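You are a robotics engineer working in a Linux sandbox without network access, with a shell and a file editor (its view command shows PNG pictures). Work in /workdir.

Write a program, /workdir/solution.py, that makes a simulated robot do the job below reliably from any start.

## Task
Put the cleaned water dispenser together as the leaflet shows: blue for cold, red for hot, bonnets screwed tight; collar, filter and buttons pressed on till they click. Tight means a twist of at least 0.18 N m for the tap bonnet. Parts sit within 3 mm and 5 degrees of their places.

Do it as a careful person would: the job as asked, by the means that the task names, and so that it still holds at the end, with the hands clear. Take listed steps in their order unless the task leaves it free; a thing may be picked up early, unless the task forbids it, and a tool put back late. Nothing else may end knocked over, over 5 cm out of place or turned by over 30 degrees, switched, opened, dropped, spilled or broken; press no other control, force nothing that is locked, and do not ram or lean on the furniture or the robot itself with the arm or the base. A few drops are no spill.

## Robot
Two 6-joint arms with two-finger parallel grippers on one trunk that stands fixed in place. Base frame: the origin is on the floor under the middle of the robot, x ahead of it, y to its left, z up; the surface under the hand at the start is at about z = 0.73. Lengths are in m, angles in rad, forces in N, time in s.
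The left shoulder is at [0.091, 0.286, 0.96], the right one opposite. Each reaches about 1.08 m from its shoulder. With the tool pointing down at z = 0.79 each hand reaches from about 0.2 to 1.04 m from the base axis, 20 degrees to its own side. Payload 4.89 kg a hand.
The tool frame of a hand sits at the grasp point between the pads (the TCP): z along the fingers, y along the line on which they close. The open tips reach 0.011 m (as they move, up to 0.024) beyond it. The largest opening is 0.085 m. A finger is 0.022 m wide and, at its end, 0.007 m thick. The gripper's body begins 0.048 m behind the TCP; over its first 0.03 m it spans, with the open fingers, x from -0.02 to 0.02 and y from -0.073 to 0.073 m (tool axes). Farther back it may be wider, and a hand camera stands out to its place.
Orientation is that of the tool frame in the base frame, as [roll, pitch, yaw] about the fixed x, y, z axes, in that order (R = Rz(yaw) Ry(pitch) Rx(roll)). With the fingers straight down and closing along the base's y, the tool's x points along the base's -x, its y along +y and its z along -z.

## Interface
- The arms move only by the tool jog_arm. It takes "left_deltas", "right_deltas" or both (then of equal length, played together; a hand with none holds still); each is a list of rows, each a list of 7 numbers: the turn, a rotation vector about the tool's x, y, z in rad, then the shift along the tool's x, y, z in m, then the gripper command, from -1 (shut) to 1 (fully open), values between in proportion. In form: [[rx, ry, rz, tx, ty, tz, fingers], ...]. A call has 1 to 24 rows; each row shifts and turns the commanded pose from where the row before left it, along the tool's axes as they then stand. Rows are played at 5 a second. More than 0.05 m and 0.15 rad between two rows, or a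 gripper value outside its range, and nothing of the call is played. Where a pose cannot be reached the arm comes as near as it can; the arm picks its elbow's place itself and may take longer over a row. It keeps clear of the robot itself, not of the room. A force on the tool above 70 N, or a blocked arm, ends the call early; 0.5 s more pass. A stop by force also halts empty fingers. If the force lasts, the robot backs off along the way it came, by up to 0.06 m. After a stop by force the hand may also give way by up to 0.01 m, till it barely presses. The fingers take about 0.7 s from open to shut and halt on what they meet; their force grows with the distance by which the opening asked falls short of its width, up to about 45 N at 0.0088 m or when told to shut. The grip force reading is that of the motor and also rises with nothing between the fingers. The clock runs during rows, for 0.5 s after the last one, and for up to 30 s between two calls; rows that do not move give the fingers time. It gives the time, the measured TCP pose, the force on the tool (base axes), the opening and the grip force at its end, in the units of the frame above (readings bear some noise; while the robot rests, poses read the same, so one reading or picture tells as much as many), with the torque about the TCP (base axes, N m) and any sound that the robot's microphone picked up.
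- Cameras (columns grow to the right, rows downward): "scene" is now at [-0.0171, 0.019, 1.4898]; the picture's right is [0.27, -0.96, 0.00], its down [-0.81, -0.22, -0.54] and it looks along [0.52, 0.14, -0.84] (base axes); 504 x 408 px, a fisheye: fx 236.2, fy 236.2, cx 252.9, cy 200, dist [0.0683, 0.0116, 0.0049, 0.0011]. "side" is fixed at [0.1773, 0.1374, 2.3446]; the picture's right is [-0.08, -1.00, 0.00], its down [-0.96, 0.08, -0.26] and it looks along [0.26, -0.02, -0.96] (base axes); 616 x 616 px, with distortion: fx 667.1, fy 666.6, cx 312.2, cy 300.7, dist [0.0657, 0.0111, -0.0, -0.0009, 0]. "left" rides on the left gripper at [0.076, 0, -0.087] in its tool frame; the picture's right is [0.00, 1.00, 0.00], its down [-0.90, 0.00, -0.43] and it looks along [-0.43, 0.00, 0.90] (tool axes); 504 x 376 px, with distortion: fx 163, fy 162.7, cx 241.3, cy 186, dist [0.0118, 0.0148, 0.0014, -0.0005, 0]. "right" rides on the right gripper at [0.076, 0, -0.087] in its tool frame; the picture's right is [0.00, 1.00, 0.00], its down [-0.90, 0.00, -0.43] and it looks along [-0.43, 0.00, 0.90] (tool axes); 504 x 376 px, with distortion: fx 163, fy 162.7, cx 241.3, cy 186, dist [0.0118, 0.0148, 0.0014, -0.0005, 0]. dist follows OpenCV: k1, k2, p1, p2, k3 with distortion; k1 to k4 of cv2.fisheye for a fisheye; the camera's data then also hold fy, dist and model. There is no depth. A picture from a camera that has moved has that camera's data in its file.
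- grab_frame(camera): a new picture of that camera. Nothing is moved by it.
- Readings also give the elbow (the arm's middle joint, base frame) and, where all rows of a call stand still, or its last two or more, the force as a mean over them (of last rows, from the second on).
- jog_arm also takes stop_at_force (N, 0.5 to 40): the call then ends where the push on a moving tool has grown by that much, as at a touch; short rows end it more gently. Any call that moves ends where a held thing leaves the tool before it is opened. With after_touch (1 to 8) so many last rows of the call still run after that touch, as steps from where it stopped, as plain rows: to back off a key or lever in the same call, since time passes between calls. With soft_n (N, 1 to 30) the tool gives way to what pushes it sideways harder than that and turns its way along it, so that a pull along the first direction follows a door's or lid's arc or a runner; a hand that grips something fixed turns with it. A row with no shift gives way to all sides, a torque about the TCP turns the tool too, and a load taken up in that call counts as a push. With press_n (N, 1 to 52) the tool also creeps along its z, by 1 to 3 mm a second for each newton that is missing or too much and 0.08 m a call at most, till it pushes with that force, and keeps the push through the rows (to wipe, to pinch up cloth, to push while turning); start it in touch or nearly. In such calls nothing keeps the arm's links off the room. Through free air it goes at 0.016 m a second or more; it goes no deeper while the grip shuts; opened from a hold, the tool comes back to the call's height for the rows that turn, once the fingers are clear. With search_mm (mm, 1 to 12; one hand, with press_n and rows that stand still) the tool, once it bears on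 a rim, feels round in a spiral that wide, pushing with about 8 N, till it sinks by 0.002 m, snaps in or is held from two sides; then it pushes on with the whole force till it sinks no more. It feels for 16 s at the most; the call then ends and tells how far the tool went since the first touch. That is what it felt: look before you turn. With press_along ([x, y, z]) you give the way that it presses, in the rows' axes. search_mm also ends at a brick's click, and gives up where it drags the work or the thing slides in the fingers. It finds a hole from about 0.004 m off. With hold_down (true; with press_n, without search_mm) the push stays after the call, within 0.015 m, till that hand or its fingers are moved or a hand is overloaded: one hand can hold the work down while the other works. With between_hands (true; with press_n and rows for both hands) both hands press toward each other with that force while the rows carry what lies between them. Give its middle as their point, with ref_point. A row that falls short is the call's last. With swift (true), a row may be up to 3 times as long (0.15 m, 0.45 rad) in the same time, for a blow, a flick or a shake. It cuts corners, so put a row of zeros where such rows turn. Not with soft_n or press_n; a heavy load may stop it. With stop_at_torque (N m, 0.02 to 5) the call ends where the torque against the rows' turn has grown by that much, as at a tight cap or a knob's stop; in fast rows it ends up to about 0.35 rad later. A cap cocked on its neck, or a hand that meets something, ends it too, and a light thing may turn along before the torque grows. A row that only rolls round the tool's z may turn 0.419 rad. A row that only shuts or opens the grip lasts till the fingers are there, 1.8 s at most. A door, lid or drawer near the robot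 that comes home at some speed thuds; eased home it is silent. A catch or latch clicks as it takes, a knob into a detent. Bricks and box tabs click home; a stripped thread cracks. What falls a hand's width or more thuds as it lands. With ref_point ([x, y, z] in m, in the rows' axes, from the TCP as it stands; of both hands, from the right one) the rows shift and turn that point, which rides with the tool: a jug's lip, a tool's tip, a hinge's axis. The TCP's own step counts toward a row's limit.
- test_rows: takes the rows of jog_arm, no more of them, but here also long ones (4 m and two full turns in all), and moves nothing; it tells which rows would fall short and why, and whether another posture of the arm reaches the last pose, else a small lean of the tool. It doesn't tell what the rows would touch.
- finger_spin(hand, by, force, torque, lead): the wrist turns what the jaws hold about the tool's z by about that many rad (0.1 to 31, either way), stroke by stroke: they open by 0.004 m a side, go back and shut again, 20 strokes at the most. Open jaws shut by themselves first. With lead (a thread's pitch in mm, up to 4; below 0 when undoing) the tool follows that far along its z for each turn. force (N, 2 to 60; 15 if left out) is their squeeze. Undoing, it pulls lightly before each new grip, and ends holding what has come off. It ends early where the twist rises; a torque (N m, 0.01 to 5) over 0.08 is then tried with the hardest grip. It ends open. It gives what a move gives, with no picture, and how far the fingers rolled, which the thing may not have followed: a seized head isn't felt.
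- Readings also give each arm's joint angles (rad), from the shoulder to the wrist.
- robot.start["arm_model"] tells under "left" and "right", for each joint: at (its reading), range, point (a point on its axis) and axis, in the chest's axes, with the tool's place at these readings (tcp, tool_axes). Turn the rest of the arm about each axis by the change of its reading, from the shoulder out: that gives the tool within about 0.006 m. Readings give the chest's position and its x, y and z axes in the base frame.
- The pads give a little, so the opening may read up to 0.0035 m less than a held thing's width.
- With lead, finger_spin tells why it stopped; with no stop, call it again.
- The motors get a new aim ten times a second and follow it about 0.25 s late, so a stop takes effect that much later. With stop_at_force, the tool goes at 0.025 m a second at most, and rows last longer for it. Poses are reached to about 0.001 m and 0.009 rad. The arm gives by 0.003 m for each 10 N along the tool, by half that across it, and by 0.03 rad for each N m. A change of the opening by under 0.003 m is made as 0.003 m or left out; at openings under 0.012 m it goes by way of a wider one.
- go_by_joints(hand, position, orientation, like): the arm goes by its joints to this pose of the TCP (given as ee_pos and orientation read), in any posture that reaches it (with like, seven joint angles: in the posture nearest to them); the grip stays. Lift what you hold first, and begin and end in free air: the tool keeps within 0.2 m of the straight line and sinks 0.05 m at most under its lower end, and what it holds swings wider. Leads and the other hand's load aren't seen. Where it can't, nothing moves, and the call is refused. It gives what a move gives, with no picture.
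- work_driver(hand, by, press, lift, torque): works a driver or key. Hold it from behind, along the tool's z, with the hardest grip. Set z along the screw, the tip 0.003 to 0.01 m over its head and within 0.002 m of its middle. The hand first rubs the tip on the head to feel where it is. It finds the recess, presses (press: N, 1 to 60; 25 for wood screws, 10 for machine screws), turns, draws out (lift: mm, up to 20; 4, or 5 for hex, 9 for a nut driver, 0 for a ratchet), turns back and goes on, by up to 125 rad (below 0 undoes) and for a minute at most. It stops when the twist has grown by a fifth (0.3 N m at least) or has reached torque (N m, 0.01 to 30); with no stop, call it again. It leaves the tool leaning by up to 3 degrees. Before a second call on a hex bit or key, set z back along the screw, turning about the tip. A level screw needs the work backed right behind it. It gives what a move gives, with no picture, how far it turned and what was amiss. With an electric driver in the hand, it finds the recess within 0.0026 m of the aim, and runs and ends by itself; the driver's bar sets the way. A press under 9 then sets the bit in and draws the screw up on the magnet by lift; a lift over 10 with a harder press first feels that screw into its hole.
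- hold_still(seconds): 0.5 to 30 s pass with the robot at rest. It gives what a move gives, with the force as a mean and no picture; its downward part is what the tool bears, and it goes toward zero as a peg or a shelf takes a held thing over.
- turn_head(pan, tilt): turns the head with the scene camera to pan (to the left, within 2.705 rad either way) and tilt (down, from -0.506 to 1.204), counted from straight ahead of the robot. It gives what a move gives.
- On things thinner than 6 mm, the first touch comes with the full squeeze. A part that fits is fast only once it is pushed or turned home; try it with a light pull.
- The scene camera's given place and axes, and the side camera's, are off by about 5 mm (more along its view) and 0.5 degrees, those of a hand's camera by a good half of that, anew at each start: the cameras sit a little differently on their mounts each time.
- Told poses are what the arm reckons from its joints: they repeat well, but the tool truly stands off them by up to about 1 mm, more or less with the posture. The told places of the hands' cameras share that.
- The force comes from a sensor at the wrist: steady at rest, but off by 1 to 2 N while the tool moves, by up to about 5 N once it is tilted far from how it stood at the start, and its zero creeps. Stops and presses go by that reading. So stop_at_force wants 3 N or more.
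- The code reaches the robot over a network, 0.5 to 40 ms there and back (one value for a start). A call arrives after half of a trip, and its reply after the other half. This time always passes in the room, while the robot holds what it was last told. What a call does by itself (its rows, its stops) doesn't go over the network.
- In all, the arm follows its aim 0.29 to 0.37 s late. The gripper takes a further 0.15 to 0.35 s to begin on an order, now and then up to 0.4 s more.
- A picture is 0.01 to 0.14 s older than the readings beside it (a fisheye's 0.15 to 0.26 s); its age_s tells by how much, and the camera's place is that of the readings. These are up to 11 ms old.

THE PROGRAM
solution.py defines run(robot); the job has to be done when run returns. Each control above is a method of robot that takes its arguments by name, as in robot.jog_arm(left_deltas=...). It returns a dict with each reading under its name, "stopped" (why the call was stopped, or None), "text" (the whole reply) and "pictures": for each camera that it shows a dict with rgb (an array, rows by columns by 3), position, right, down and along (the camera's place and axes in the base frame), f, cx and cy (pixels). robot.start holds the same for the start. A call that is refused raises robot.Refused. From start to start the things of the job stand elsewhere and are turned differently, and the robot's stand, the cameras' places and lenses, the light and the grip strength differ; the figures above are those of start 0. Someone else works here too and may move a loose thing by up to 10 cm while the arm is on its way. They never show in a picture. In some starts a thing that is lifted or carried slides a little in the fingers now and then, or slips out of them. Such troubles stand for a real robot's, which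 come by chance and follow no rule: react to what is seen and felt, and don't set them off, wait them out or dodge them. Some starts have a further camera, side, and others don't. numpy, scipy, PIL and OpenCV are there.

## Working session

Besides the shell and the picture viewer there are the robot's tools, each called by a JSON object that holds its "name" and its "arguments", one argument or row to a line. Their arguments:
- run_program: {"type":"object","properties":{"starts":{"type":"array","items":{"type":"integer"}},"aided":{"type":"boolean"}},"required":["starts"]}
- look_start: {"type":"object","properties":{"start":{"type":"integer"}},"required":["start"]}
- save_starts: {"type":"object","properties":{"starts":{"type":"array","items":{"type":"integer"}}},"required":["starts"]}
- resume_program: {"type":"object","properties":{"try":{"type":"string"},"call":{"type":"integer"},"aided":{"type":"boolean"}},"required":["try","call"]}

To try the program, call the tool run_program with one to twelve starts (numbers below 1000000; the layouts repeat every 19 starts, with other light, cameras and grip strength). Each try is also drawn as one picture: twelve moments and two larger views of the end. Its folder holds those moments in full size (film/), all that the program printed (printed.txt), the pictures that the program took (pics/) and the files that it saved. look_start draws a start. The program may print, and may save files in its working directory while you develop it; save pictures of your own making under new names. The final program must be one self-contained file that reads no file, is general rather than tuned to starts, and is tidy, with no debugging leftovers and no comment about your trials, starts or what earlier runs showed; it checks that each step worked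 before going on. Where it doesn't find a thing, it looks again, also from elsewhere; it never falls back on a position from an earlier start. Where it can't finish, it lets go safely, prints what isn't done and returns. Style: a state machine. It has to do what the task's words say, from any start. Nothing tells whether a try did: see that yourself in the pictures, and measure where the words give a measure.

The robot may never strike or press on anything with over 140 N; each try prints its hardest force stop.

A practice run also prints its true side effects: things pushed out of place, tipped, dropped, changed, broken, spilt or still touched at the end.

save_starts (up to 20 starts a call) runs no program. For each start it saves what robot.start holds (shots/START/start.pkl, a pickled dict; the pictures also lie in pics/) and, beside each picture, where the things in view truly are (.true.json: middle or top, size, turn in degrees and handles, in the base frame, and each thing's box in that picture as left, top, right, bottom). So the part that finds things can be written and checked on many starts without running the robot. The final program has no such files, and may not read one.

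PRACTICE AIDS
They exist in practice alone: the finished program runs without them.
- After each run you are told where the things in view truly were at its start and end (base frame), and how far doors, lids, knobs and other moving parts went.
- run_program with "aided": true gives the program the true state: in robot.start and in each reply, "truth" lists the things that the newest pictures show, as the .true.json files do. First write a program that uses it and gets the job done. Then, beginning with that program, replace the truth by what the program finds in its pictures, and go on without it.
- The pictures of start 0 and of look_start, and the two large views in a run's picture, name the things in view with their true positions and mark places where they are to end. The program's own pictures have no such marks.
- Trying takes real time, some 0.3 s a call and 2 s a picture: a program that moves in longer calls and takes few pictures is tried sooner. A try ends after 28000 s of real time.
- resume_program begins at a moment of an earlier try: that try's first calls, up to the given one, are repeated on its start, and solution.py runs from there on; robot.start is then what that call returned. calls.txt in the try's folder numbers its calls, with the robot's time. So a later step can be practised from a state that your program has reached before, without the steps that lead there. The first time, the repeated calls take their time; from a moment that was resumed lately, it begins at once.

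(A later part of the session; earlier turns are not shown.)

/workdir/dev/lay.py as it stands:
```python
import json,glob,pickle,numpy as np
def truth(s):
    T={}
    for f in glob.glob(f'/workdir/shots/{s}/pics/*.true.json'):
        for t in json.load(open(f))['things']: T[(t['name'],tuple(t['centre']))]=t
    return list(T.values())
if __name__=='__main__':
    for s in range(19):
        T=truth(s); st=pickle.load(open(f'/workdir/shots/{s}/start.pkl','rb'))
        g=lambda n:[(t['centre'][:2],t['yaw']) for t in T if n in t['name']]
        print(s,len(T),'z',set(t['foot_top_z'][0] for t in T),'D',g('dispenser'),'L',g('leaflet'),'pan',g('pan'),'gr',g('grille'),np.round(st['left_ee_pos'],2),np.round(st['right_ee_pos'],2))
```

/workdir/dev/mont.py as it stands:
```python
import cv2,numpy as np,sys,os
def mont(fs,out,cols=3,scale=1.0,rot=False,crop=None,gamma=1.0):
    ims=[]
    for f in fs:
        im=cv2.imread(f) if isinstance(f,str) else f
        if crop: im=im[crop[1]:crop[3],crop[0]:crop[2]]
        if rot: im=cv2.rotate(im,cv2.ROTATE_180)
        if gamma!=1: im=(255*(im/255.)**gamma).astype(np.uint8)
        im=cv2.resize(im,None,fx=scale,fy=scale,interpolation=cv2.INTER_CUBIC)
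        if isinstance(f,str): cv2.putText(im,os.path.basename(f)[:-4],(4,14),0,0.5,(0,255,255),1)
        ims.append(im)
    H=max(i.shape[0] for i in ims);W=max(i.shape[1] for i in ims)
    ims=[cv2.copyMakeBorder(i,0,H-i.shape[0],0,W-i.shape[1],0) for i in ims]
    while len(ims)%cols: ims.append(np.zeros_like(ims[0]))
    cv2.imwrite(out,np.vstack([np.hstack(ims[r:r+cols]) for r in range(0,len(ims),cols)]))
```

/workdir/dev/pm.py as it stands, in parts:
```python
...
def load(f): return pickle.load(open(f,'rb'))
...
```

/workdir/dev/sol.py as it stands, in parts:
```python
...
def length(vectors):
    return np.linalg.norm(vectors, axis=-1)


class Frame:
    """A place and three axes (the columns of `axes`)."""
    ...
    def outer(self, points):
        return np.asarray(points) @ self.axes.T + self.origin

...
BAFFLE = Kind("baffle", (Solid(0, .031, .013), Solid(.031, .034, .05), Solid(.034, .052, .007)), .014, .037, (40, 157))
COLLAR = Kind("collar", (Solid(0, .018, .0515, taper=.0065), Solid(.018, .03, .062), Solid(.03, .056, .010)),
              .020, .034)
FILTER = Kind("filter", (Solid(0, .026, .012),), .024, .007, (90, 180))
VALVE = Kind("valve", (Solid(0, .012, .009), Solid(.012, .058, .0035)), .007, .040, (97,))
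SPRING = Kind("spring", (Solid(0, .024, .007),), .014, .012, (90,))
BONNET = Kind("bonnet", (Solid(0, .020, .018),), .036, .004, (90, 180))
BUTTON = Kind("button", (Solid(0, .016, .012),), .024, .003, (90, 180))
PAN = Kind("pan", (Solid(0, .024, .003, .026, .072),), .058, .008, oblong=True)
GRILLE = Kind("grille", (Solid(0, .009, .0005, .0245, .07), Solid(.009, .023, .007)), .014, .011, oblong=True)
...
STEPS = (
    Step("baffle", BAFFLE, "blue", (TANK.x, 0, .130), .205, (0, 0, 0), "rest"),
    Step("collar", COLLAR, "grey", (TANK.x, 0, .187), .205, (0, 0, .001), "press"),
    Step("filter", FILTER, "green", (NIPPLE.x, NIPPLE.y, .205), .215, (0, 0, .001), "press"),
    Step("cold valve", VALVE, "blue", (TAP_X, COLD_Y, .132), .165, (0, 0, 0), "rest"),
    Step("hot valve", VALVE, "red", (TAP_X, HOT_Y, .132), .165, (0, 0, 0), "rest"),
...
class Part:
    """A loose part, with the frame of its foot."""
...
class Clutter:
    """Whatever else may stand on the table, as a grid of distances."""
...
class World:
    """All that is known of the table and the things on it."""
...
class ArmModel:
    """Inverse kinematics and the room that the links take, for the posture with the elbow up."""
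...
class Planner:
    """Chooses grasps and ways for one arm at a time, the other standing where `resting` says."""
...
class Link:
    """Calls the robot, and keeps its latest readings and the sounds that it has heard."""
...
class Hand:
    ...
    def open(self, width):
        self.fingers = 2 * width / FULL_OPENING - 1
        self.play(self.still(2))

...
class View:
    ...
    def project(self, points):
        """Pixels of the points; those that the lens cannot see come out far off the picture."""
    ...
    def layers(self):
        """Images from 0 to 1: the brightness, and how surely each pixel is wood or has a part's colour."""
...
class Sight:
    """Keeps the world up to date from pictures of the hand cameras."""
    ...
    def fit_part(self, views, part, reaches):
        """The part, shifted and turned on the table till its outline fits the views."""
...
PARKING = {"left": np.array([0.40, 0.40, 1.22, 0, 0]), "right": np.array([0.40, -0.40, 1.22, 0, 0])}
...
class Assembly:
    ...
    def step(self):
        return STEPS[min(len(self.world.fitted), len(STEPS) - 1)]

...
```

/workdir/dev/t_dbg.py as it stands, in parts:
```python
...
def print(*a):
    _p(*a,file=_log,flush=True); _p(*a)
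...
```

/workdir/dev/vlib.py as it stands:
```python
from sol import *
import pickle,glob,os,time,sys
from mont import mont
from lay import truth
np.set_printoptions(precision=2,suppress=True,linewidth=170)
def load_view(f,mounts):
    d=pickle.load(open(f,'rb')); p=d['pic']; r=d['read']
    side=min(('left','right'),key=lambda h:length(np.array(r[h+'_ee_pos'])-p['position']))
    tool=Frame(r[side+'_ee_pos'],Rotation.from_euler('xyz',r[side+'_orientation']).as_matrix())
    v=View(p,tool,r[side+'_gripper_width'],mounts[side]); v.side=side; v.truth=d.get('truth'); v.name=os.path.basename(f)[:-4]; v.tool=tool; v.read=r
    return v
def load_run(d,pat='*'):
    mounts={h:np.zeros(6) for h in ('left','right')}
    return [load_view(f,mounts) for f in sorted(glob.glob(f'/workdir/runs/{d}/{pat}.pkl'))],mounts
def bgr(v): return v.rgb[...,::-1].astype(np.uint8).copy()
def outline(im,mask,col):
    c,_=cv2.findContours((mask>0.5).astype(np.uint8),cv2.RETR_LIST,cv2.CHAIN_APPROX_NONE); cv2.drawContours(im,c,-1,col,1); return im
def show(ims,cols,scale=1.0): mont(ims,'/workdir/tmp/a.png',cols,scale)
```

{"name": "run_program", "arguments": {
  "starts": [0,3],
  "aided": true
}}

```text
start 0: the program ran to its end; ended at 2909 s after 1463 calls; force stops 0; side effects: none; picture: runs/021_start0/film.png
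truly, at the start (base frame, m): tank baffle middle [0.589, 0.503, 0.756], turned -92.0 degrees; tap valve middle [0.462, -0.051, 0.759], turned -124.0 degrees; tap spring middle [0.688, 0.382, 0.742], turned 71.0 degrees; tap valve middle [0.48, 0.249, 0.759], turned 142.0 degrees; tap spring middle [0.615, 0.375, 0.742], turned 70.0 degrees; drip pan middle [0.427, 0.364, 0.742], turned -94.0 degrees; drip grille middle [0.54, -0.372, 0.741], turned 39.0 degrees; bottle collar middle [0.637, -0.22, 0.758], turned -178.0 degrees; air filter middle [0.676, -0.083, 0.743], turned -122.0 degrees; tap bonnet middle [0.784, -0.002, 0.74], turned 23.0 degrees; tap button middle [0.673, 0.274, 0.738], turned 87.0 degrees; tap bonnet middle [0.561, -0.059, 0.74], turned -161.0 degrees; tap button middle [0.47, -0.174, 0.738], turned -146.0 degrees; desk water dispenser middle [0.57, 0.1, 0.837], turned -90.0 degrees; leaflet middle [0.902, 0.471, 0.863], turned -94.0 degrees
truly, at the end (base frame, m): tank baffle middle [0.617, 0.1, 0.886], turned -93.0 degrees; tap valve middle [0.469, 0.134, 0.891], turned -101.0 degrees; tap spring middle [0.469, 0.065, 0.888], turned 75.0 degrees; tap valve middle [0.469, 0.064, 0.891], turned 140.0 degrees; tap spring middle [0.468, 0.135, 0.888], turned 73.0 degrees; drip pan middle [0.452, 0.099, 0.746], turned 91.0 degrees; drip grille middle [0.461, 0.098, 0.766], turned 91.0 degrees; bottle collar middle [0.616, 0.1, 0.945], turned -178.0 degrees; air filter middle [0.545, 0.028, 0.948], turned -158.0 degrees; tap bonnet middle [0.469, 0.134, 0.895], turned 29.0 degrees; tap button middle [0.469, 0.134, 0.919], turned 178.0 degrees; tap bonnet middle [0.47, 0.064, 0.895], turned 150.0 degrees; tap button middle [0.469, 0.064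, 0.919], turned -147.0 degrees
cold bonnet: the part is no longer where it was
cold button: the fingers closed to 15.7 mm
cold button: the left hand is hemmed in
cold button: it stops 8 mm too high
cold button: it stops 8 mm too high
cold button: the fingers closed to 16.4 mm
cold button: the left hand is hemmed in
drip pan: it stops 5 mm too high
drip pan: it stops 5 mm too high
drip pan: no free way for the left hand
drip pan: it stops 6 mm too high
drip pan: it stops 5 mm too high
The dispenser is put together.

start 3: the program did not end by itself; ended at 11862 s after 6570 calls; force stops 0; side effects: wd cabinet is still touched; picture: runs/021_start3/film.png
truly, at the start (base frame, m): tank baffle middle [0.709, -0.301, 0.756], turned 6.0 degrees; tap valve middle [0.704, -0.2, 0.759], turned -69.0 degrees; tap spring middle [0.888, -0.293, 0.742], turned 136.0 degrees; tap valve middle [0.647, -0.194, 0.759], turned 77.0 degrees; tap spring middle [0.946, -0.217, 0.742], turned -4.0 degrees; drip pan middle [0.841, -0.471, 0.742], turned 109.0 degrees; drip grille middle [0.887, 0.299, 0.741], turned -16.0 degrees; bottle collar middle [0.706, 0.318, 0.758], turned 168.0 degrees; air filter middle [0.643, 0.184, 0.743], turned -124.0 degrees; tap bonnet middle [0.905, 0.158, 0.74], turned -35.0 degrees; tap button middle [0.843, -0.237, 0.738], turned -111.0 degrees; tap bonnet middle [0.806, 0.116, 0.74], turned -97.0 degrees; tap button middle [0.86, 0.082, 0.738], turned 117.0 degrees; leaflet middle [0.472, -0.341, 0.863], turned 102.0 degrees; pack of surface wipes middle [0.4, 0.43, 0.756], turned 98.0 degrees; desk water dispenser middle [0.78, -0.05, 0.837], turned 90.0 degrees
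truly, at the end (base frame, m): tank baffle middle [0.724, -0.045, 0.886], turned 170.0 degrees; tap valve middle [0.874, -0.073, 0.891], turned -87.0 degrees; tap spring middle [0.873, -0.074, 0.888], turned 21.0 degrees; tap valve middle [0.87, -0.003, 0.891], turned -76.0 degrees; tap spring middle [0.871, -0.002, 0.888], turned -41.0 degrees; drip pan middle [0.841, -0.471, 0.742], turned 109.0 degrees; drip grille middle [0.887, 0.299, 0.741], turned -16.0 degrees; bottle collar middle [0.725, -0.045, 0.945], turned 14.0 degrees; air filter middle [0.793, 0.031, 0.948], turned 76.0 degrees; tap bonnet middle [0.905, 0.158, 0.74], turned -35.0 degrees; tap button middle [0.843, -0.237, 0.738], turned -111.0 degrees; tap bonnet middle [0.874, -0.073, 0.899], turned -56.0 degrees; tap button middle [0.86, 0.082, 0.738], turned 117.0 degrees; desk water dispenser middle [0.772, -0.043, 0.837], turned 93.0 degrees; leaflet middle [0.472, -0.341, 0.863], turned 102.0 degrees
```

```bash
cd /workdir; cut -c1-330 runs/021_start0/log.txt | head -230
```

```text
SEARCHED t 108 views 18 parts 13 D err [-0.4 -0.1  0. ] ['col 0.91', 'gri 0.90', 'baf 0.88', 'but90 0.84', 'pan 0.83', 'but 0.82', 'fil 0.82', 'val 0.69', 'bon 0.67', 'val 0.62', 'spr 0.51', 'bon 0.51', 'spr 0.46'] {'left': array([ 2.6,  0.4,  1.1,  2.5,  1.6, -1.8]), 'right': array([ 0.7, -0.8, -2.6,  0.8,  0.2,  0.5])}
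baffle t 108 cpu 12 left cost 0.7 lean 0 0 
   follow [-0.4  2.3  0. ] 0.97 err [0.9 0.6 0. ] 
   follow [0.1 0.  0. ] 0.93 err [0.8 0.6 0. ] 
   held true-believed (tool) [-0.8 -0.7 -0. ] tilt 1 true off seat (D) 
   dispenser [ 0.2 -0.3  0. ] -0.01 298 0.98
   aligned true-believed (tool) [-1.  -0.5 -0.1] tilt 1 true off seat (D) [-1.  0.]
   down 0.2 [0.6 0.  0.9]
   DONE [-0.  0.  0.] tilt 0 []
collar t 167 cpu 12 right cost 0.1 lean 0 0 
   follow [ 0.5 -0.   0. ] 0.84 err [-0.4 -0.1  0. ] 
   follow [0.4 0.3 0. ] 0.56 err [-0.8  0.2  0. ] 
   held true-believed (tool) [ 0.8 -1.  -0. ] tilt 0 true off seat (D) 
   dispenser [-0.4  0.4  0. ] 0.05 243 0.98
   aligned true-believed (tool) [-0.3 -0.1  0.4] tilt 0 true off seat (D) [-1.  0.]
   down 0.5 [-0.4 -0.4  1.6]
   snap at 15
   DONE [-0.  0. -0.] tilt 0 ['heard: snap']
filter t 221 cpu 13 right cost 0.3 lean 0 0 
   follow [-0.3 -0.   0. ] 0.92 err [-0.1 -0.3  0. ] 
   follow [ 0.2 -0.1  0. ] 0.75 err [-0.2 -0.4 -0. ] 
   held true-believed (tool) [-0.1 -0.7 -0. ] tilt 0 true off seat (D) 
   dispenser [0.2 0.  0. ] 0.02 237 0.99
   aligned true-believed (tool) [-0.7 -0.2  0.1] tilt 0 true off seat (D) [-2.  0.]
   down 8.5 [-0.5  0.   0.1]
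   searched 0.4 [ 0.  -0.6  0.7]
   snap at 44
   DONE [-0.  0. -0.] tilt 0 ['heard: snap']
cold valve t 295 cpu 14 left cost 0.2 lean 0 0 
   follow [1.4 0.1 0. ] 0.73 err [-1.5 -0.2  0. ] 
   follow [0.8 0.4 0. ] 0.71 err [-2.2  0.3  0. ] 
   held true-believed (tool) [ 2.2 -0.4 -0. ] tilt 0 true off seat (D) 
   dispenser [ 0.  -0.3  0. ] -0.02 115 0.96
   aligned true-believed (tool) [ 2.7 -0.2 -0.5] tilt 0 true off seat (D) [ 2. -0.]
   down 15.1 [ 1.3  0.  -0.9]
   searched -0.3 [2.7 0.5 0.5]
   DONE [ 1. -0.  0.] tilt 0 []
hot valve t 363 cpu 15 right cost 0.3 lean 0 0 
   follow [ 1.2 -0.5  0. ] 0.72 err [-1.5 -0.2  0. ] 
   follow [ 0.7 -0.1  0. ] 0.7 err [-2.3 -0.3  0. ] 
   held true-believed (tool) [ 2.3 -0.6 -0. ] tilt 0 true off seat (D) 
   dispenser [-0.1  0.   0. ] 0.0 117 0.94
   aligned true-believed (tool) [ 2.5 -0.8 -0.9] tilt 1 true off seat (D) [2. 1.]
   down 29.4 [3.1 0.5 1.3]
   searched -0.2 [ 0.8 -0.2  0.6]
   DONE [ 1. -0.  0.] tilt 0 []
cold spring t 419 cpu 16 left cost 0.6 lean 0 0 
   follow [0.6 0.5 0. ] 0.72 err [-0.9  0.2 -0. ] 
   follow [ 0.  -0.4  0. ] 0.47 err [-1.  -0.2 -0. ] 
   held true-believed (tool) [ 1.  -0.2 -0. ] tilt 0 true off seat (D) 
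   dispenser [ 0.2 -0.1  0. ] -0.01 128 0.93
   aligned true-believed (tool) [ 0.5 -0.4 -0. ] tilt 0 true off seat (D) [ 0. -0.]
   down -1.1 [0.2 0.1 0.5]
   DONE [ 1. -0.  0.] tilt 0 []
hot spring t 456 cpu 17 left cost 0.7 lean 0 0 
   follow [ 1.3 -0.1  0. ] 0.83 err [-1.1  0.1 -0. ] 
   follow [0.1 0.4 0. ] 0.75 err [-1.2  0.5  0. ] 
   held true-believed (tool) [ 1.2 -0.4 -0. ] tilt 0 true off seat (D) 
   dispenser [-0.2 -0.2  0. ] -0.02 134 0.87
   aligned true-believed (tool) [ 1.7 -0.5 -0.4] tilt 0 true off seat (D) [ 1. -0.]
   down 0.9 [0.2 0.1 0.5]
   DONE [ 1. -1.  0.] tilt 0 []
cold bonnet t 509 cpu 18 right cost 1.0 lean 0 0 
   follow [0. 0. 0.] 0.0 err [ 95.6 -17.6  -0.8] 
cold bonnet: the part is no longer where it was
   at t 519 D [-170.9  102.5   90.6] w 0.0563 ['heard: snap']
   no route right [ 400.1 -399.5 1220.4    6.6   -4. ] [ 320. -500. 1120.    0. -150.]
   no route right [ 400.1 -399.5 1220.4    6.6   -4. ] [ 560. -500. 1120.    0.    0.]
   no route right [ 400.1 -399.5 1220.4    6.6   -4. ] [ 810. -500. 1120. 2600.    0.]
   no route left [ 401.4  399.7 1219.6    1.6    0. ] [ 320.  500. 1120.    0. -150.]
   dispenser [0.2 0.2 0. ] 0.01 848 0.89
SEARCHED t 574 views 8 parts 6 D err [-0.3 -0.3  0. ] ['gri 0.89', 'pan 0.87', 'but90 0.83', 'but 0.76', 'bon 0.61', 'bon 0.54'] {'left': array([ 2.6,  0.4,  1.1,  2.5,  1.6, -1.8]), 'right': array([ 0.7, -0.8, -2.6,  0.8,  0.2,  0.5])}
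cold bonnet t 574 cpu 22 left cost 0.9 lean 0 0 
   follow [-0.6  0.5  0. ] 0.91 err [-0.7  0.6  0. ] 
   follow [-0.1  0.1  0. ] 0.85 err [-0.6  0.7 -0. ] 
   held true-believed (tool) [-0.3  0.4 -0. ] tilt 0 true off seat (D) 
   dispenser [ 0.1 -0.1  0. ] -0.02 153 0.87
   aligned true-believed (tool) [ 0.3  0.4 -0.5] tilt 1 true off seat (D) [ 0. -1.]
   down -0.1 [0.  0.5 0.8]
   tight 0.35 after 19.1 stroke 1.2
   DONE [ 0.  -1.   0.5] tilt 0 []
hot bonnet t 805 cpu 24 right cost 1.2 lean -10 -10 
   follow [-0.9 -0.9  0. ] 0.79 err [ 0.3 -0.  -0. ] 
   follow [-0.1 -0.2  0. ] 0.68 err [ 0.5 -0.1 -0.1] 
   held true-believed (tool) [ 0.3  0.2 -0. ] tilt 0 true off seat (D) 
   dispenser [-0.2 -0.   0. ] -0.0 78 0.82
   aligned true-believed (tool) [-0.2 -0.9  0.1] tilt 0 true off seat (D) [-1. -0.]
   down 0.0 [ 1.3 -0.3  0.4]
   tight 0.5 after 19.2 stroke 1.6
   DONE [ 0.  -0.   0.5] tilt 0 []
cold button t 1054 cpu 30 left cost 2.0 lean 0 0 SPOT
   follow [-0.6 -0.3  0. ] 0.71 err [ 1.3  0.6 -3.9] 
   follow [-2.   0.1  0. ] 0.62 err [ 3.3  0.6 -3.9] 
   held true-believed (tool) [-3.3 -0.8  3.9] tilt 0 true off seat (D) 
cold button t 1085 cpu 33 left cost 2.3 lean -30 60 SPOT
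   follow [-0.8 -0.5  0. ] 0.52 err [ 0.6 -0.9 -4.9] 
   follow [ 0.7 -0.5  0. ] 0.38 err [-0.1 -0.2 -4.5] 
   held true-believed (tool) [ 0.1 -0.5  4.5] tilt 0 true off seat (D) 
cold button t 1125 cpu 34 left cost 0.3 lean 0 0 
   follow [ 2.3 -2.6  0. ] 0.28 err [-2.9  1.8  4. ] 90
   follow [ 0.7 -0.4  0. ] 0.22 err [-3.6  1.3  4. ] 90
cold button: the fingers closed to 15.7 mm
   at t 1148 D [  13.6 -247.    26.8] w 0.0157 ['heard: snap']
   no route left [601.8 347.5 756.9   7.6   0. ] [ 400.  400. 1220.    0.    0.]
cold button: the left hand is hemmed in
   at t 1160 D [  13.6 -246.9   47.1] w 0.0281 ['heard: snap']
   no route left [  850.3   320.7  1119.3 -2596.6    -1. ] [  800.    50.  1120. -2600.     0.]
   no route right [ 850.  -319.4 1120.  2605.6   -2. ] [ 800.  -50. 1120. 2600.    0.]
   dispenser [0.2 0.2 0. ] 0.01 985 0.9
SEARCHED t 1224 views 10 parts 4 D err [-0.3 -0.3  0. ] ['gri 0.90', 'but 0.85', 'pan 0.82', 'but90 0.71'] {'left': array([ 2.6,  0.4,  1.1,  2.5,  1.6, -1.8]), 'right': array([ 0.7, -0.8, -2.6,  0.8,  0.2,  0.5])}
cold button t 1242 cpu 56 left cost 2.5 lean 0 0 SPOT
   follow [-0.8  1.1  0. ] 0.9 err [-1.1  0.8  0.1] 90
   follow [-0.1  0.   0. ] 0.84 err [-1.2  1.   0.1] 90
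   held true-believed (tool) [ 2.1 -0.5 -0.1] tilt 90 true off seat (D) 
cold button t 1300 cpu 59 right cost 2.3 lean -30 60 SPOT
   follow [-6.4  1.3  0. ] 0.94 err [ 0.5 -0.6 -0.2] 90
   follow [-0.1  0.6  0. ] 0.95 err [ 0.  -0.2  0.1] 90
   held true-believed (tool) [ 0.7  0.1 -0.5] tilt 90 true off seat (D) 
cold button t 1342 cpu 60 right cost 0.3 lean 0 0 
   follow [ 1.8 -0.9  0. ] 0.8 err [-2.2  0.1 -0. ] 180
   follow [-0.2  0.1  0. ] 0.87 err [-2.   0.2  0. ] 180
   held true-believed (tool) [ 2.  -0.1 -0. ] tilt 180 true off seat (D) 
   dispenser [-0.1  0.   0. ] 0.0 58 1.0
   aligned true-believed (tool) [ 1.4 -0.7 -0. ] tilt 180 true off seat (D) [1. 1.]
   down 8.0 [ 0.1 -0.4  1.2]
   searched 7.6 [0.5 0.2 1.3]
cold button: it stops 8 mm too high
   at t 1405 D [143.7 -31.7 216.7] w 0.0248 ['heard: snap']
   dispenser [0.1 0.1 0. ] -0.0 1038 0.88
SEARCHED t 1487 views 12 parts 4 D err [-0.2 -0.1  0. ] ['gri 0.91', 'pan 0.86', 'but 0.84', 'but 0.83'] {'left': array([ 2.6,  0.4,  1.1,  2.5,  1.6, -1.8]), 'right': array([ 0.7, -0.8, -2.6,  0.8,  0.2,  0.5])}
cold button t 1497 cpu 67 right cost 0.3 lean 0 0 
   follow [1.2 0.2 0. ] 0.85 err [-2.6 -0.6 -0. ] 180
   follow [-0.6 -0.1  0. ] 0.79 err [-2.1 -0.7 -0. ] 180
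   held true-believed (tool) [ 2.1 -0.9  0. ] tilt 180 true off seat (D) 
   dispenser [ 0. -0.  0.] 0.0 57 1.0
   aligned true-believed (tool) [ 1.  -0.2  0.2] tilt 180 true off seat (D) [ 1. -0.]
   down 7.8 [ 0.3 -0.6  0.6]
   searched 8.0 [-0.3 -0.4  1. ]
cold button: it stops 8 mm too high
   at t 1557 D [141.5 -35.2 217.4] w 0.0248 ['heard: snap']
   no route right [ 398.9 -398.5 1220.9   -6.6    2. ] [ 320. -500. 1120.    0. -150.]
   no route right [ 398.9 -398.5 1220.9   -6.6    2. ] [ 560. -500. 1120.    0.    0.]
   no route right [ 398.9 -398.5 1220.9   -6.6    2. ] [ 810. -500. 1120. 2600.    0.]
   no route left [ 399.4  400.3 1219.2   -0.6   -2. ] [ 320.  500. 1120.    0. -150.]
   dispenser [ 0.1 -0.   0. ] 0.01 649 0.93
SEARCHED t 1627 views 8 parts 4 D err [-0.2 -0.2  0. ] ['gri 0.88', 'pan 0.86', 'but90 0.79', 'but 0.77'] {'left': array([ 2.6,  0.4,  1.1,  2.5,  1.6, -1.8]), 'right': array([ 0.7, -0.8, -2.6,  0.8,  0.2,  0.5])}
cold button t 1627 cpu 74 left cost 3.1 lean -40 50 SPOT
   follow [-2.  -0.1  0. ] 0.58 err [-2.   0.2 -3.4] 180
   follow [1.2 1.1 0. ] 0.42 err [-3.3  0.7 -2.4] 180
   held true-believed (tool) [2.6 0.5 3. ] tilt 180 true off seat (D) 
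cold button t 1680 cpu 75 left cost 0.3 lean 0 0 
   follow [ 3.6 -2.3  0. ] 0.44 err [-2.9  3.2  4. ] 90
   follow [1.6 0.  0. ] 0.37 err [-4.5  3.3  4. ] 90
cold button: the fingers closed to 16.4 mm
   at t 1703 D [   9.5 -247.1   27.6] w 0.0164 ['heard: snap']
   no route left [605.5 347.3 757.6  -1.6   0. ] [ 400.  400. 1220.    0.    0.]
cold button: the left hand is hemmed in
   at t 1715 D [   9.3 -247.2   47.8] w 0.0281 ['heard: snap']
   dispenser [-0.  0.  0.] 0.0 1030 0.88
SEARCHED t 1782 views 12 parts 4 D err [-0.2 -0.2  0. ] ['gri 0.89', 'pan 0.86', 'but 0.84', 'but90 0.75'] {'left': array([ 2.6,  0.4,  1.1,  2.5,  1.6, -1.8]), 'right': array([ 0.7, -0.8, -2.6,  0.8,  0.2,  0.5])}
cold button t 1797 cpu 94 left cost 1.9 lean 0 0 SPOT
   follow [-0.5  1.7  0. ] 0.9 err [-3.   0.9  0.1] 90
   follow [-0.5 -0.   0. ] 0.87 err [-2.9  1.4  0.1] 90
   held true-believed (tool) [ 2.   0.2 -0.1] tilt 90 true off seat (D) 
cold button t 1834 cpu 98 left cost 2.4 lean -35 55 SPOT
   follow [-0.7  0.4  0. ] 0.93 err [-1.8 -0.6  1.3] 90
   follow [ 0.8 -2.   0. ] 0.95 err [-3.6 -0.9  2.6] 90
   held true-believed (tool) [ 3.3 -0.6 -2.4] tilt 90 true off seat (D) 
cold button t 1870 cpu 99 left cost 0.3 lean 0 0 
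   follow [1.2 1.3 0. ] 0.91 err [-0.6  0.6 -0. ] 
   follow [-0.1 -0.1  0. ] 0.89 err [-0.5  0.5  0. ] 
   held true-believed (tool) [ 0.5 -0.3 -0. ] tilt 0 true off seat (D) 
   dispenser [-0. -0.  0.] 0.0 56 1.0
   aligned true-believed (tool) [ 0.1 -0.5 -0.4] tilt 0 true off seat (D) [ 0. -0.]
   down 5.7 [ 0.7 -0.2 -0.3]
   searched 0.2 [ 1.3 -0.2  0.1]
   snap at 35
   DONE [0. 1. 0.] tilt 0 ['heard: snap']
hot button t 1940 cpu 100 right cost 0.4 lean 0 0 
   follow [0.  0.2 0. ] 0.93 err [-0.9 -0.7  0. ] 
   follow [-0.1  0.5  0. ] 0.82 err [-0.7 -0.3 -0. ] 
   held true-believed (tool) [ 0.8 -0.5 -0. ] tilt 0 true off seat (D) 
   dispenser [0. 0. 0.] 0.01 60 1.0
   aligned true-believed (tool) [ 0.4 -0.1  0.6] tilt 0 true off seat (D) [-1. -0.]
   down 6.9 [-0.2 -0.7  1. ]
   searched 0.6 [ 0.3 -1.   1.4]
   snap at 25
   DONE [0. 1. 0.] tilt 0 ['heard: snap']
drip pan t 2007 cpu 104 left cost 0.6 lean -40 -40 
   follow [-0.5  2.3  0. ] 0.62 err [ 2.6 -0.2 -2.2] 
   follow [-0.9 -0.4  0. ] 0.32 err [ 2.2 -1.  -1.9] 
   held true-believed (tool) [-2.1  0.7  1.8] tilt 0 true off seat (D) 
   dispenser [0.1 0.1 0. ] 0.01 57 0.7
   aligned true-believed (tool) [-1.9 -0.3  2.5] tilt 1 true off seat (D) [-1. -3.]
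   down 12.0 [ 0.6 -1.6 -2.5]
   searched 5.2 [ 0.7 -1.7 -0.2]
drip pan: it stops 5 mm too high
   at t 2063 D [179.   54.3  44.7] w 0.0029 ['heard: snap']
   no route left [ 400.7  400.9 1219.7   -5.6   -2. ] [ 320.  500. 1120.    0. -150.]
   no route right [ 400.4 -400.2 1219.7   -3.6   -2. ] [ 320. -500. 1120.    0. -150.]
   no route right [ 400.4 -400.2 1219.7   -3.6   -2. ] [ 560. -500. 1120.    0.    0.]
   no route right [ 400.4 -400.2 1219.7   -3.6   -2. ] [ 810. -500. 1120. 2600.    0.]
   dispenser [ 0.2 -0.1  0. ] 0.04 662 0.94
SEARCHED t 2140 views 8 parts 2 D err None ['gri 0.90', 'pan 0.88'] {'left': array([ 2.6,  0.4,  1.1,  2.5,  1.6, -1.8]), 'right': array([ 0.7, -0.8, -2.6,  0.8,  0.2,  0.5])}
drip pan t 2152 cpu 123 left cost 0.5 lean -40 -40 
   follow [-1.6  2.5  0. ] 0.62 err [ 2.  -0.1 -1.7] 
   follow [ 0.2 -0.4  0. ] 0.49 err [ 1.6 -0.1 -1.4] 
   held true-believed (tool) [-1.3  0.5  1.1] tilt 0 true off seat (D) 
   dispenser [ 0.2 -0.1  0. ] -0.01 58 0.9
   aligned true-believed (tool) [-1.3  0.5  1. ] tilt 0 true off seat (D) [-0. -2.]
   down 10.3 [ 1.1 -1.7 -2.4]
   searched 5.0 [ 1.2 -1.6 -0.6]
drip pan: it stops 5 mm too high
   at t 2203 D [179.4  55.4  45. ] w 0.0029 ['heard: snap']
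   no route left [  850.    320.4  1120.4 -2596.6     0. ] [  800.    50.  1120. -2600.     0.]
   no route right [ 849.8 -320.3 1119.7 2595.6    0. ] [ 800.  -50. 1120. 2600.    0.]
   dispenser [-0.2  0.   0. ] 0.07 956 0.93
SEARCHED t 2293 views 10 parts 2 D err [-0.9 -0.3  0. ] ['gri 0.90', 'pan 0.89'] {'left': array([ 2.6,  0.4,  1.1,  2.5,  1.6, -1.8]), 'right': array([ 0.7, -0.8, -2.6,  0.8,  0.2,  0.5])}
drip pan t 2307 cpu 136 left cost 0.5 lean -40 -40 
   follow [-1.5  2.1  0. ] 0.62 err [ 2.   0.6 -1.7] 
   follow [-0.3  0.3  0. ] 0.48 err [ 2.3  0.4 -1.9] 
   held true-believed (tool) [-2.   0.1  1.7] tilt 0 true off seat (D) 
   no route left [  650.2   460.9   828.9 -1058.6  -696. ] [ 434.3   46.7  816.7 1573.3 -698.1]
drip pan: no free way for the left hand
   at t 2330 D [ -36.2 -360.5   98.9] w 0.0029 ['heard: snap']
   dispenser [ 0. -0.  0.] 0.03 1031 0.89
SEARCHED t 2414 views 12 parts 2 D err [-0.8 -0.3  0. ] ['pan 0.90', 'gri 0.89'] {'left': array([ 2.6,  0.4,  1.1,  2.5,  1.6, -1.8]), 'right': array([ 0.7, -0.8, -2.6,  0.8,  0.2,  0.5])}
drip pan t 2425 cpu 150 left cost 0.5 lean -40 -40 
   follow [-1.3  2.8  0. ] 0.67 err [ 2.2  0.7 -1.9] 
   follow [-0.3 -0.7  0. ] 0.48 err [ 1.9  0.1 -1.6] 
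```

```bash
cd /workdir; wc -l runs/021_start3/log.txt; cut -c1-260 runs/021_start3/log.txt | grep -v "no route" | head -90; echo ...; tail -5 runs/021_start3/log.txt | cut -c1-200; tail -12 runs/021_start3/calls.txt | cut -c1-250; du -sh runs/021*; df -h /workdir | tail -1
```

```text
69 runs/021_start3/log.txt
SEARCHED t 117 views 18 parts 13 D err [ 1.7 -0.4  0. ] ['gri 0.89', 'col 0.85', 'baf 0.81', 'fil 0.77', 'but 0.76', 'but 0.76', 'pan 0.72', 'bon 0.70', 'bon 0.51', 'val 0.46', 'spr 0.45', 'spr 0.41', 'val 0.35'] {'left': array([-0.6,  1.5, -5.6, -1.1,  2.4,  
baffle t 134 cpu 12 right cost 1.2 lean 10 10 
   follow [-1.9 -1.6  0. ] 0.94 err [-1.5 -0.8 -0.3] 
   follow [0.3 0.1 0. ] 0.71 err [-1.8 -0.7 -0.3] 
   held true-believed (tool) [1.8 0.1 0.3] tilt 0 true off seat (D) 
   dispenser [-0.   0.1  0. ] -0.01 221 1.0
   aligned true-believed (tool) [1.2 0.3 0.2] tilt 0 true off seat (D) [ 3. -1.]
   down -0.1 [ 0.2 -0.8  0.3]
   DONE [1. 0. 0.] tilt 0 []
collar t 207 cpu 13 left cost 0.1 lean 0 0 
   follow [-1.   0.8  0. ] 0.67 err [0.3 0.1 0. ] 
   follow [0.5 0.1 0. ] 0.5 err [-0.2  0.3  0. ] 
   held true-believed (tool) [ 0.2 -0.3 -0. ] tilt 0 true off seat (D) 
   dispenser [-1.2 -0.5  0. ] 0.02 236 0.96
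   aligned true-believed (tool) [-0.2  0.1  0.1] tilt 0 true off seat (D) [-0. -1.]
   down 0.4 [-0.1  0.9  0.1]
   snap at 15
   DONE [-0.  0. -0.] tilt 0 ['heard: snap']
filter t 260 cpu 13 left cost 0.4 lean 0 0 
   follow [-1.3  0.5  0. ] 0.9 err [ 0.5 -0.  -0. ] 
   follow [0.5 0.3 0. ] 0.53 err [ 0.   0.2 -0. ] 
   held true-believed (tool) [-0.  -0.2  0. ] tilt 0 true off seat (D) 
   dispenser [ 0.2 -0.1  0. ] -0.0 201 0.92
   aligned true-believed (tool) [-0.5 -0.4  0.7] tilt 0 true off seat (D) [0. 0.]
   down 0.5 [0.  0.1 0.6]
   snap at 35
   DONE [ 0.  0. -0.] tilt 0 ['heard: snap']
cold valve t 336 cpu 14 right cost 1.7 lean -20 -20 
   follow [-0.9  2.4  0. ] 0.74 err [-1.3 -1.4  0.5] 
   follow [-0.4  0.1  0. ] 0.86 err [-1.6 -1.   0.6] 
   held true-believed (tool) [ 1.6  0.6 -0.6] tilt 1 true off seat (D) 
   dispenser [0.7 0.3 0. ] 0.01 176 0.89
   aligned true-believed (tool) [ 1.7  0.4 -0.9] tilt 0 true off seat (D) [ 1. -2.]
   down 32.2 [-1.5  0.5  1.7]
   searched 0.1 [-1.2  0.2  4.1]
   DONE [0. 0. 0.] tilt 0 []
hot valve t 378 cpu 15 right cost 1.9 lean 20 20 
   follow [-0.3 -0.3  0. ] 0.77 err [-2.5  0.9 -0.9] 
   follow [ 0.  -0.1  0. ] 0.87 err [-2.6  0.9 -0.9] 
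   held true-believed (tool) [3.2 0.  1.2] tilt 1 true off seat (D) 
   dispenser [0.3 0.1 0. ] -0.0 118 0.92
   aligned true-believed (tool) [ 1.6 -0.3  0.6] tilt 0 true off seat (D) [3. 0.]
   down 32.2 [ 0.1 -1.7 -1.9]
   searched -0.0 [-0.1 -2.2  2.2]
   DONE [0. 0. 0.] tilt 0 []
cold spring t 428 cpu 16 right cost 1.1 lean 10 10 
   follow [-1.9 -0.   0. ] 0.78 err [-0.7  1.5 -0.1] 
   follow [ 0.7 -0.6  0. ] 0.51 err [-1.4  2.1 -0.2] 
   held true-believed (tool) [1.  0.  0.2] tilt 0 true off seat (D) 
   dispenser [ 0.2 -0.   0. ] -0.01 97 0.94
   aligned true-believed (tool) [ 0.3 -0.1 -0.3] tilt 0 true off seat (D) [2. 0.]
   down 9.0 [-0.4 -0.7 -0.3]
   searched -2.0 [4.2 1.6 3.4]
   DONE [-1. -1.  0.] tilt 0 []
hot spring t 498 cpu 17 right cost 1.8 lean 10 10 
   follow [-2.  -0.5  0. ] 0.66 err [0.7 0.9 0.1] 
   follow [0.2 0.1 0. ] 0.21 err [0.9 0.9 0.2] 
   held true-believed (tool) [-0.9 -0.9 -0.2] tilt 0 true off seat (D) 
   dispenser [ 0.2 -0.4  0. ] -0.04 133 0.76
   aligned true-believed (tool) [-1.  -0.7  0. ] tilt 0 true off seat (D) [1. 1.]
   down 1.0 [ 0.  -0.9 -0.5]
   DONE [ 1. -0.  0.] tilt 0 []
cold bonnet t 557 cpu 18 left cost 3.8 lean 30 30 
   follow [-1.6 -0.2  0. ] 0.9 err [0.2 0.7 0.1] 
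   follow [0.  0.2 0. ] 0.87 err [0.  0.8 0. ] 
   held true-believed (tool) [-0.5  0.4 -0.3] tilt 0 true off seat (D) 
   dispenser [-0.1 -0.   0. ] 0.0 90 0.39
   aligned true-believed (tool) [-1.  -0.  -0.9] tilt 1 true off seat (D) [1. 0.]
   down -0.1 [-2.1  0.1 -0.6]
...
   follow [0.  0.2 0. ] 0.87 err [0.  0.8 0. ] 
   held true-believed (tool) [-0.5  0.4 -0.3] tilt 0 true off seat (D) 
   dispenser [-0.1 -0.   0. ] 0.0 90 0.39
   aligned true-believed (tool) [-1.  -0.  -0.9] tilt 1 true off seat (D) [1. 0.]
   down -0.1 [-2.1  0.1 -0.6]
6559 11841.8 s jog_arm
6560 11842.7 s jog_arm
6561 11844.2 s jog_arm
6562 11846.6 s jog_arm
6563 11849.0 s jog_arm
6564 11850.1 s jog_arm
6565 11852.3 s jog_arm
6566 11854.6 s jog_arm
6567 11856.1 s jog_arm
6568 11857.2 s jog_arm
6569 11859.2 s jog_arm
6570 11861.5 s jog_arm
281M	runs/021_start0
59M	runs/021_start3
/dev/vda        252G  3.1G   79G   4% /
```

```bash
cd /workdir; cut -c1-230 runs/021_start0/log.txt | grep -v "no route" | tail -22
```

```text
drip pan: it stops 5 mm too high
   at t 2627 D [181.   54.   44.7] w 0.0029 ['heard: snap']
   dispenser [-0.3  0.2  0. ] 0.05 963 0.94
SEARCHED t 2715 views 10 parts 2 D err [-0.8 -0.4  0. ] ['gri 0.91', 'pan 0.88'] {'left': array([ 2.6,  0.4,  1.1,  2.5,  1.6, -1.8]), 'right': array([ 0.7, -0.8, -2.6,  0.8,  0.2,  0.5])}
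drip pan t 2727 cpu 184 left cost 0.5 lean -40 -40 
   follow [-1.3  2.7  0. ] 0.58 err [ 2.8  0.4 -2.3] 
   follow [-0.1 -1.   0. ] 0.45 err [ 2.1 -0.2 -1.8] 
   held true-believed (tool) [-1.8 -0.   1.6] tilt 0 true off seat (D) 
   dispenser [ 0.3 -0.2  0. ] -0.02 57 0.86
   aligned true-believed (tool) [-1.  -0.2  0.6] tilt 0 true off seat (D) [-1. -1.]
   down 9.4 [ 1.1 -1.  -2.1]
   searched 0.1 [ 3.7 -3.8  7.7]
   DONE [17. -0.  0.] tilt 0 []
grille t 2808 cpu 191 right cost 1.8 lean 50 50 
   follow [-0.   1.2  0. ] 0.92 err [-0.2 -1.1 -1. ] 
   follow [-0.6 -0.3  0. ] 0.88 err [ 0.2 -0.9 -0.5] 
   held true-believed (tool) [ 1.  -0.2  0.4] tilt 0 true off seat (D) 
   dispenser [ 0.  -0.1  0. ] -0.01 19 0.84
   aligned true-believed (tool) [ 0.8 -0.4  1.7] tilt 0 true off seat (D) [-1.  2.]
   down 0.5 [-0.2 -0.9 -0.8]
   DONE [8.  2.  5.5] tilt 13 []
The dispenser is put together.
```

```bash
cd /workdir; cat >> dev/t_dbg.py <<'E'
_call=Link.call; _T0=_time.time()
class Watchdog(BaseException): pass
def _guarded(self,control,**k):
    G['calls']=G.get('calls',0)+1
    if G['calls']>1800 or G.get('n',0)>500: raise Watchdog('too long')
    return _call(self,control,**k)
Link.call=_guarded
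_run=run
def run(robot):
    try: _run(robot)
    except Watchdog: print('WATCHDOG')
E
cat >> dev/vlib.py <<'E'
KN={k.name:k for k in (BAFFLE,COLLAR,FILTER,VALVE,SPRING,BONNET,BUTTON,PAN,GRILLE)}
def load2(f):
    """view, world, sight as they were in the run"""
    d=pickle.load(open(f,'rb')); v=load_view(f,d['mounts']); w=World(.73,None); w.dispenser=d['dispenser'] and Frame(*d['dispenser']); w.fitted=list(STEPS[:d['fitted']])
    w.loose=[Part(KN[n],c,Frame(o,a)) for n,c,o,a in d['loose']]; v.held=d['held'] and Frame(*d['held']); v.step=STEPS[min(d['fitted'],12)]
    S=Sight(w); S.mounts=d['mounts']; return v,w,S
def tnear(v,kind,at):
    c=[t for t in v.truth or () if t['name'].split()[-1]==kind.name]
    return min(c,key=lambda t:length(np.array(t['centre'])-at)) if c else None
def target(v,w):
    return min([p for p in w.loose if p.kind is v.step.kind and p.colour==v.step.colour],key=lambda p:length(p.middle-v.tool.origin))
def crop(v,at,r,size=250,layer=None,solids=(),gamma=1.0,text=None):
    c=v.project(np.asarray(at,float)); im=bgr(v) if layer is None else cv2.cvtColor((v.layers[layer]*255).astype(np.uint8),cv2.COLOR_GRAY2BGR)
    k=size/(2*r); M=np.array([[k,0,size/2-k*c[0]],[0,k,size/2-k*c[1]]]); im=cv2.warpAffine(im,M,(size,size),flags=cv2.INTER_CUBIC)
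    if gamma!=1: im=(255*(im/255.)**gamma).astype(np.uint8)
    for frame,sos,col in solids:
        for so in sos: cv2.polylines(im,[cv2.convexHull(np.round((v.project(frame.outer(so.corners))@M[:,:2]+M[:,2])*4).astype(np.int32))],True,col,1,cv2.LINE_AA,2)
    if text: cv2.putText(im,text,(3,13),0,.42,(0,255,0))
    return im
def load_world(f):
    d=pickle.load(open(f,'rb')); C=Clutter(.73); C.field=d['field'].astype(float); C.tabletop=d['tabletop']; F=lambda x:x and Frame(*x)
    w=World(.73,C,F(d['dispenser']),[Part(KN[n],c,Frame(o,a)) for n,c,o,a in d['loose']],list(STEPS[:d['fitted']]),d['sides'])
    P=Planner(w,{s:ArmModel(d['start']['arm_model'][s],d['start']['chest position']) for s in PARKING},PARKING); return w,P,d
E
cd dev; python -c "
from vlib import *
ims=[]
for n,r in (('valve',45),('spring',28),('button',32),('pan',130)):
  for f in sorted(glob.glob(f'../runs/021_start0/*grasp_{n}.pkl'))[-2:]:
    v,w,S=load2(f); p=target(v,w); q=S.fit_part([v],p,(8,4,2,2)); t=tnear(v,p.kind,q.middle); T=Frame(q.frame.origin+(np.array(t['centre'])-q.middle)*(1,1,0),q.frame.axes)
    so=[(T,p.kind.solids,(0,255,0))]
    ims+=[crop(v,q.middle,r,260,gamma=.7),crop(v,q.middle,r,260,p.colour,so),crop(v,q.middle,r,260,'wood',so)]
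show(ims,6)
"
```

```text
(no output)
```

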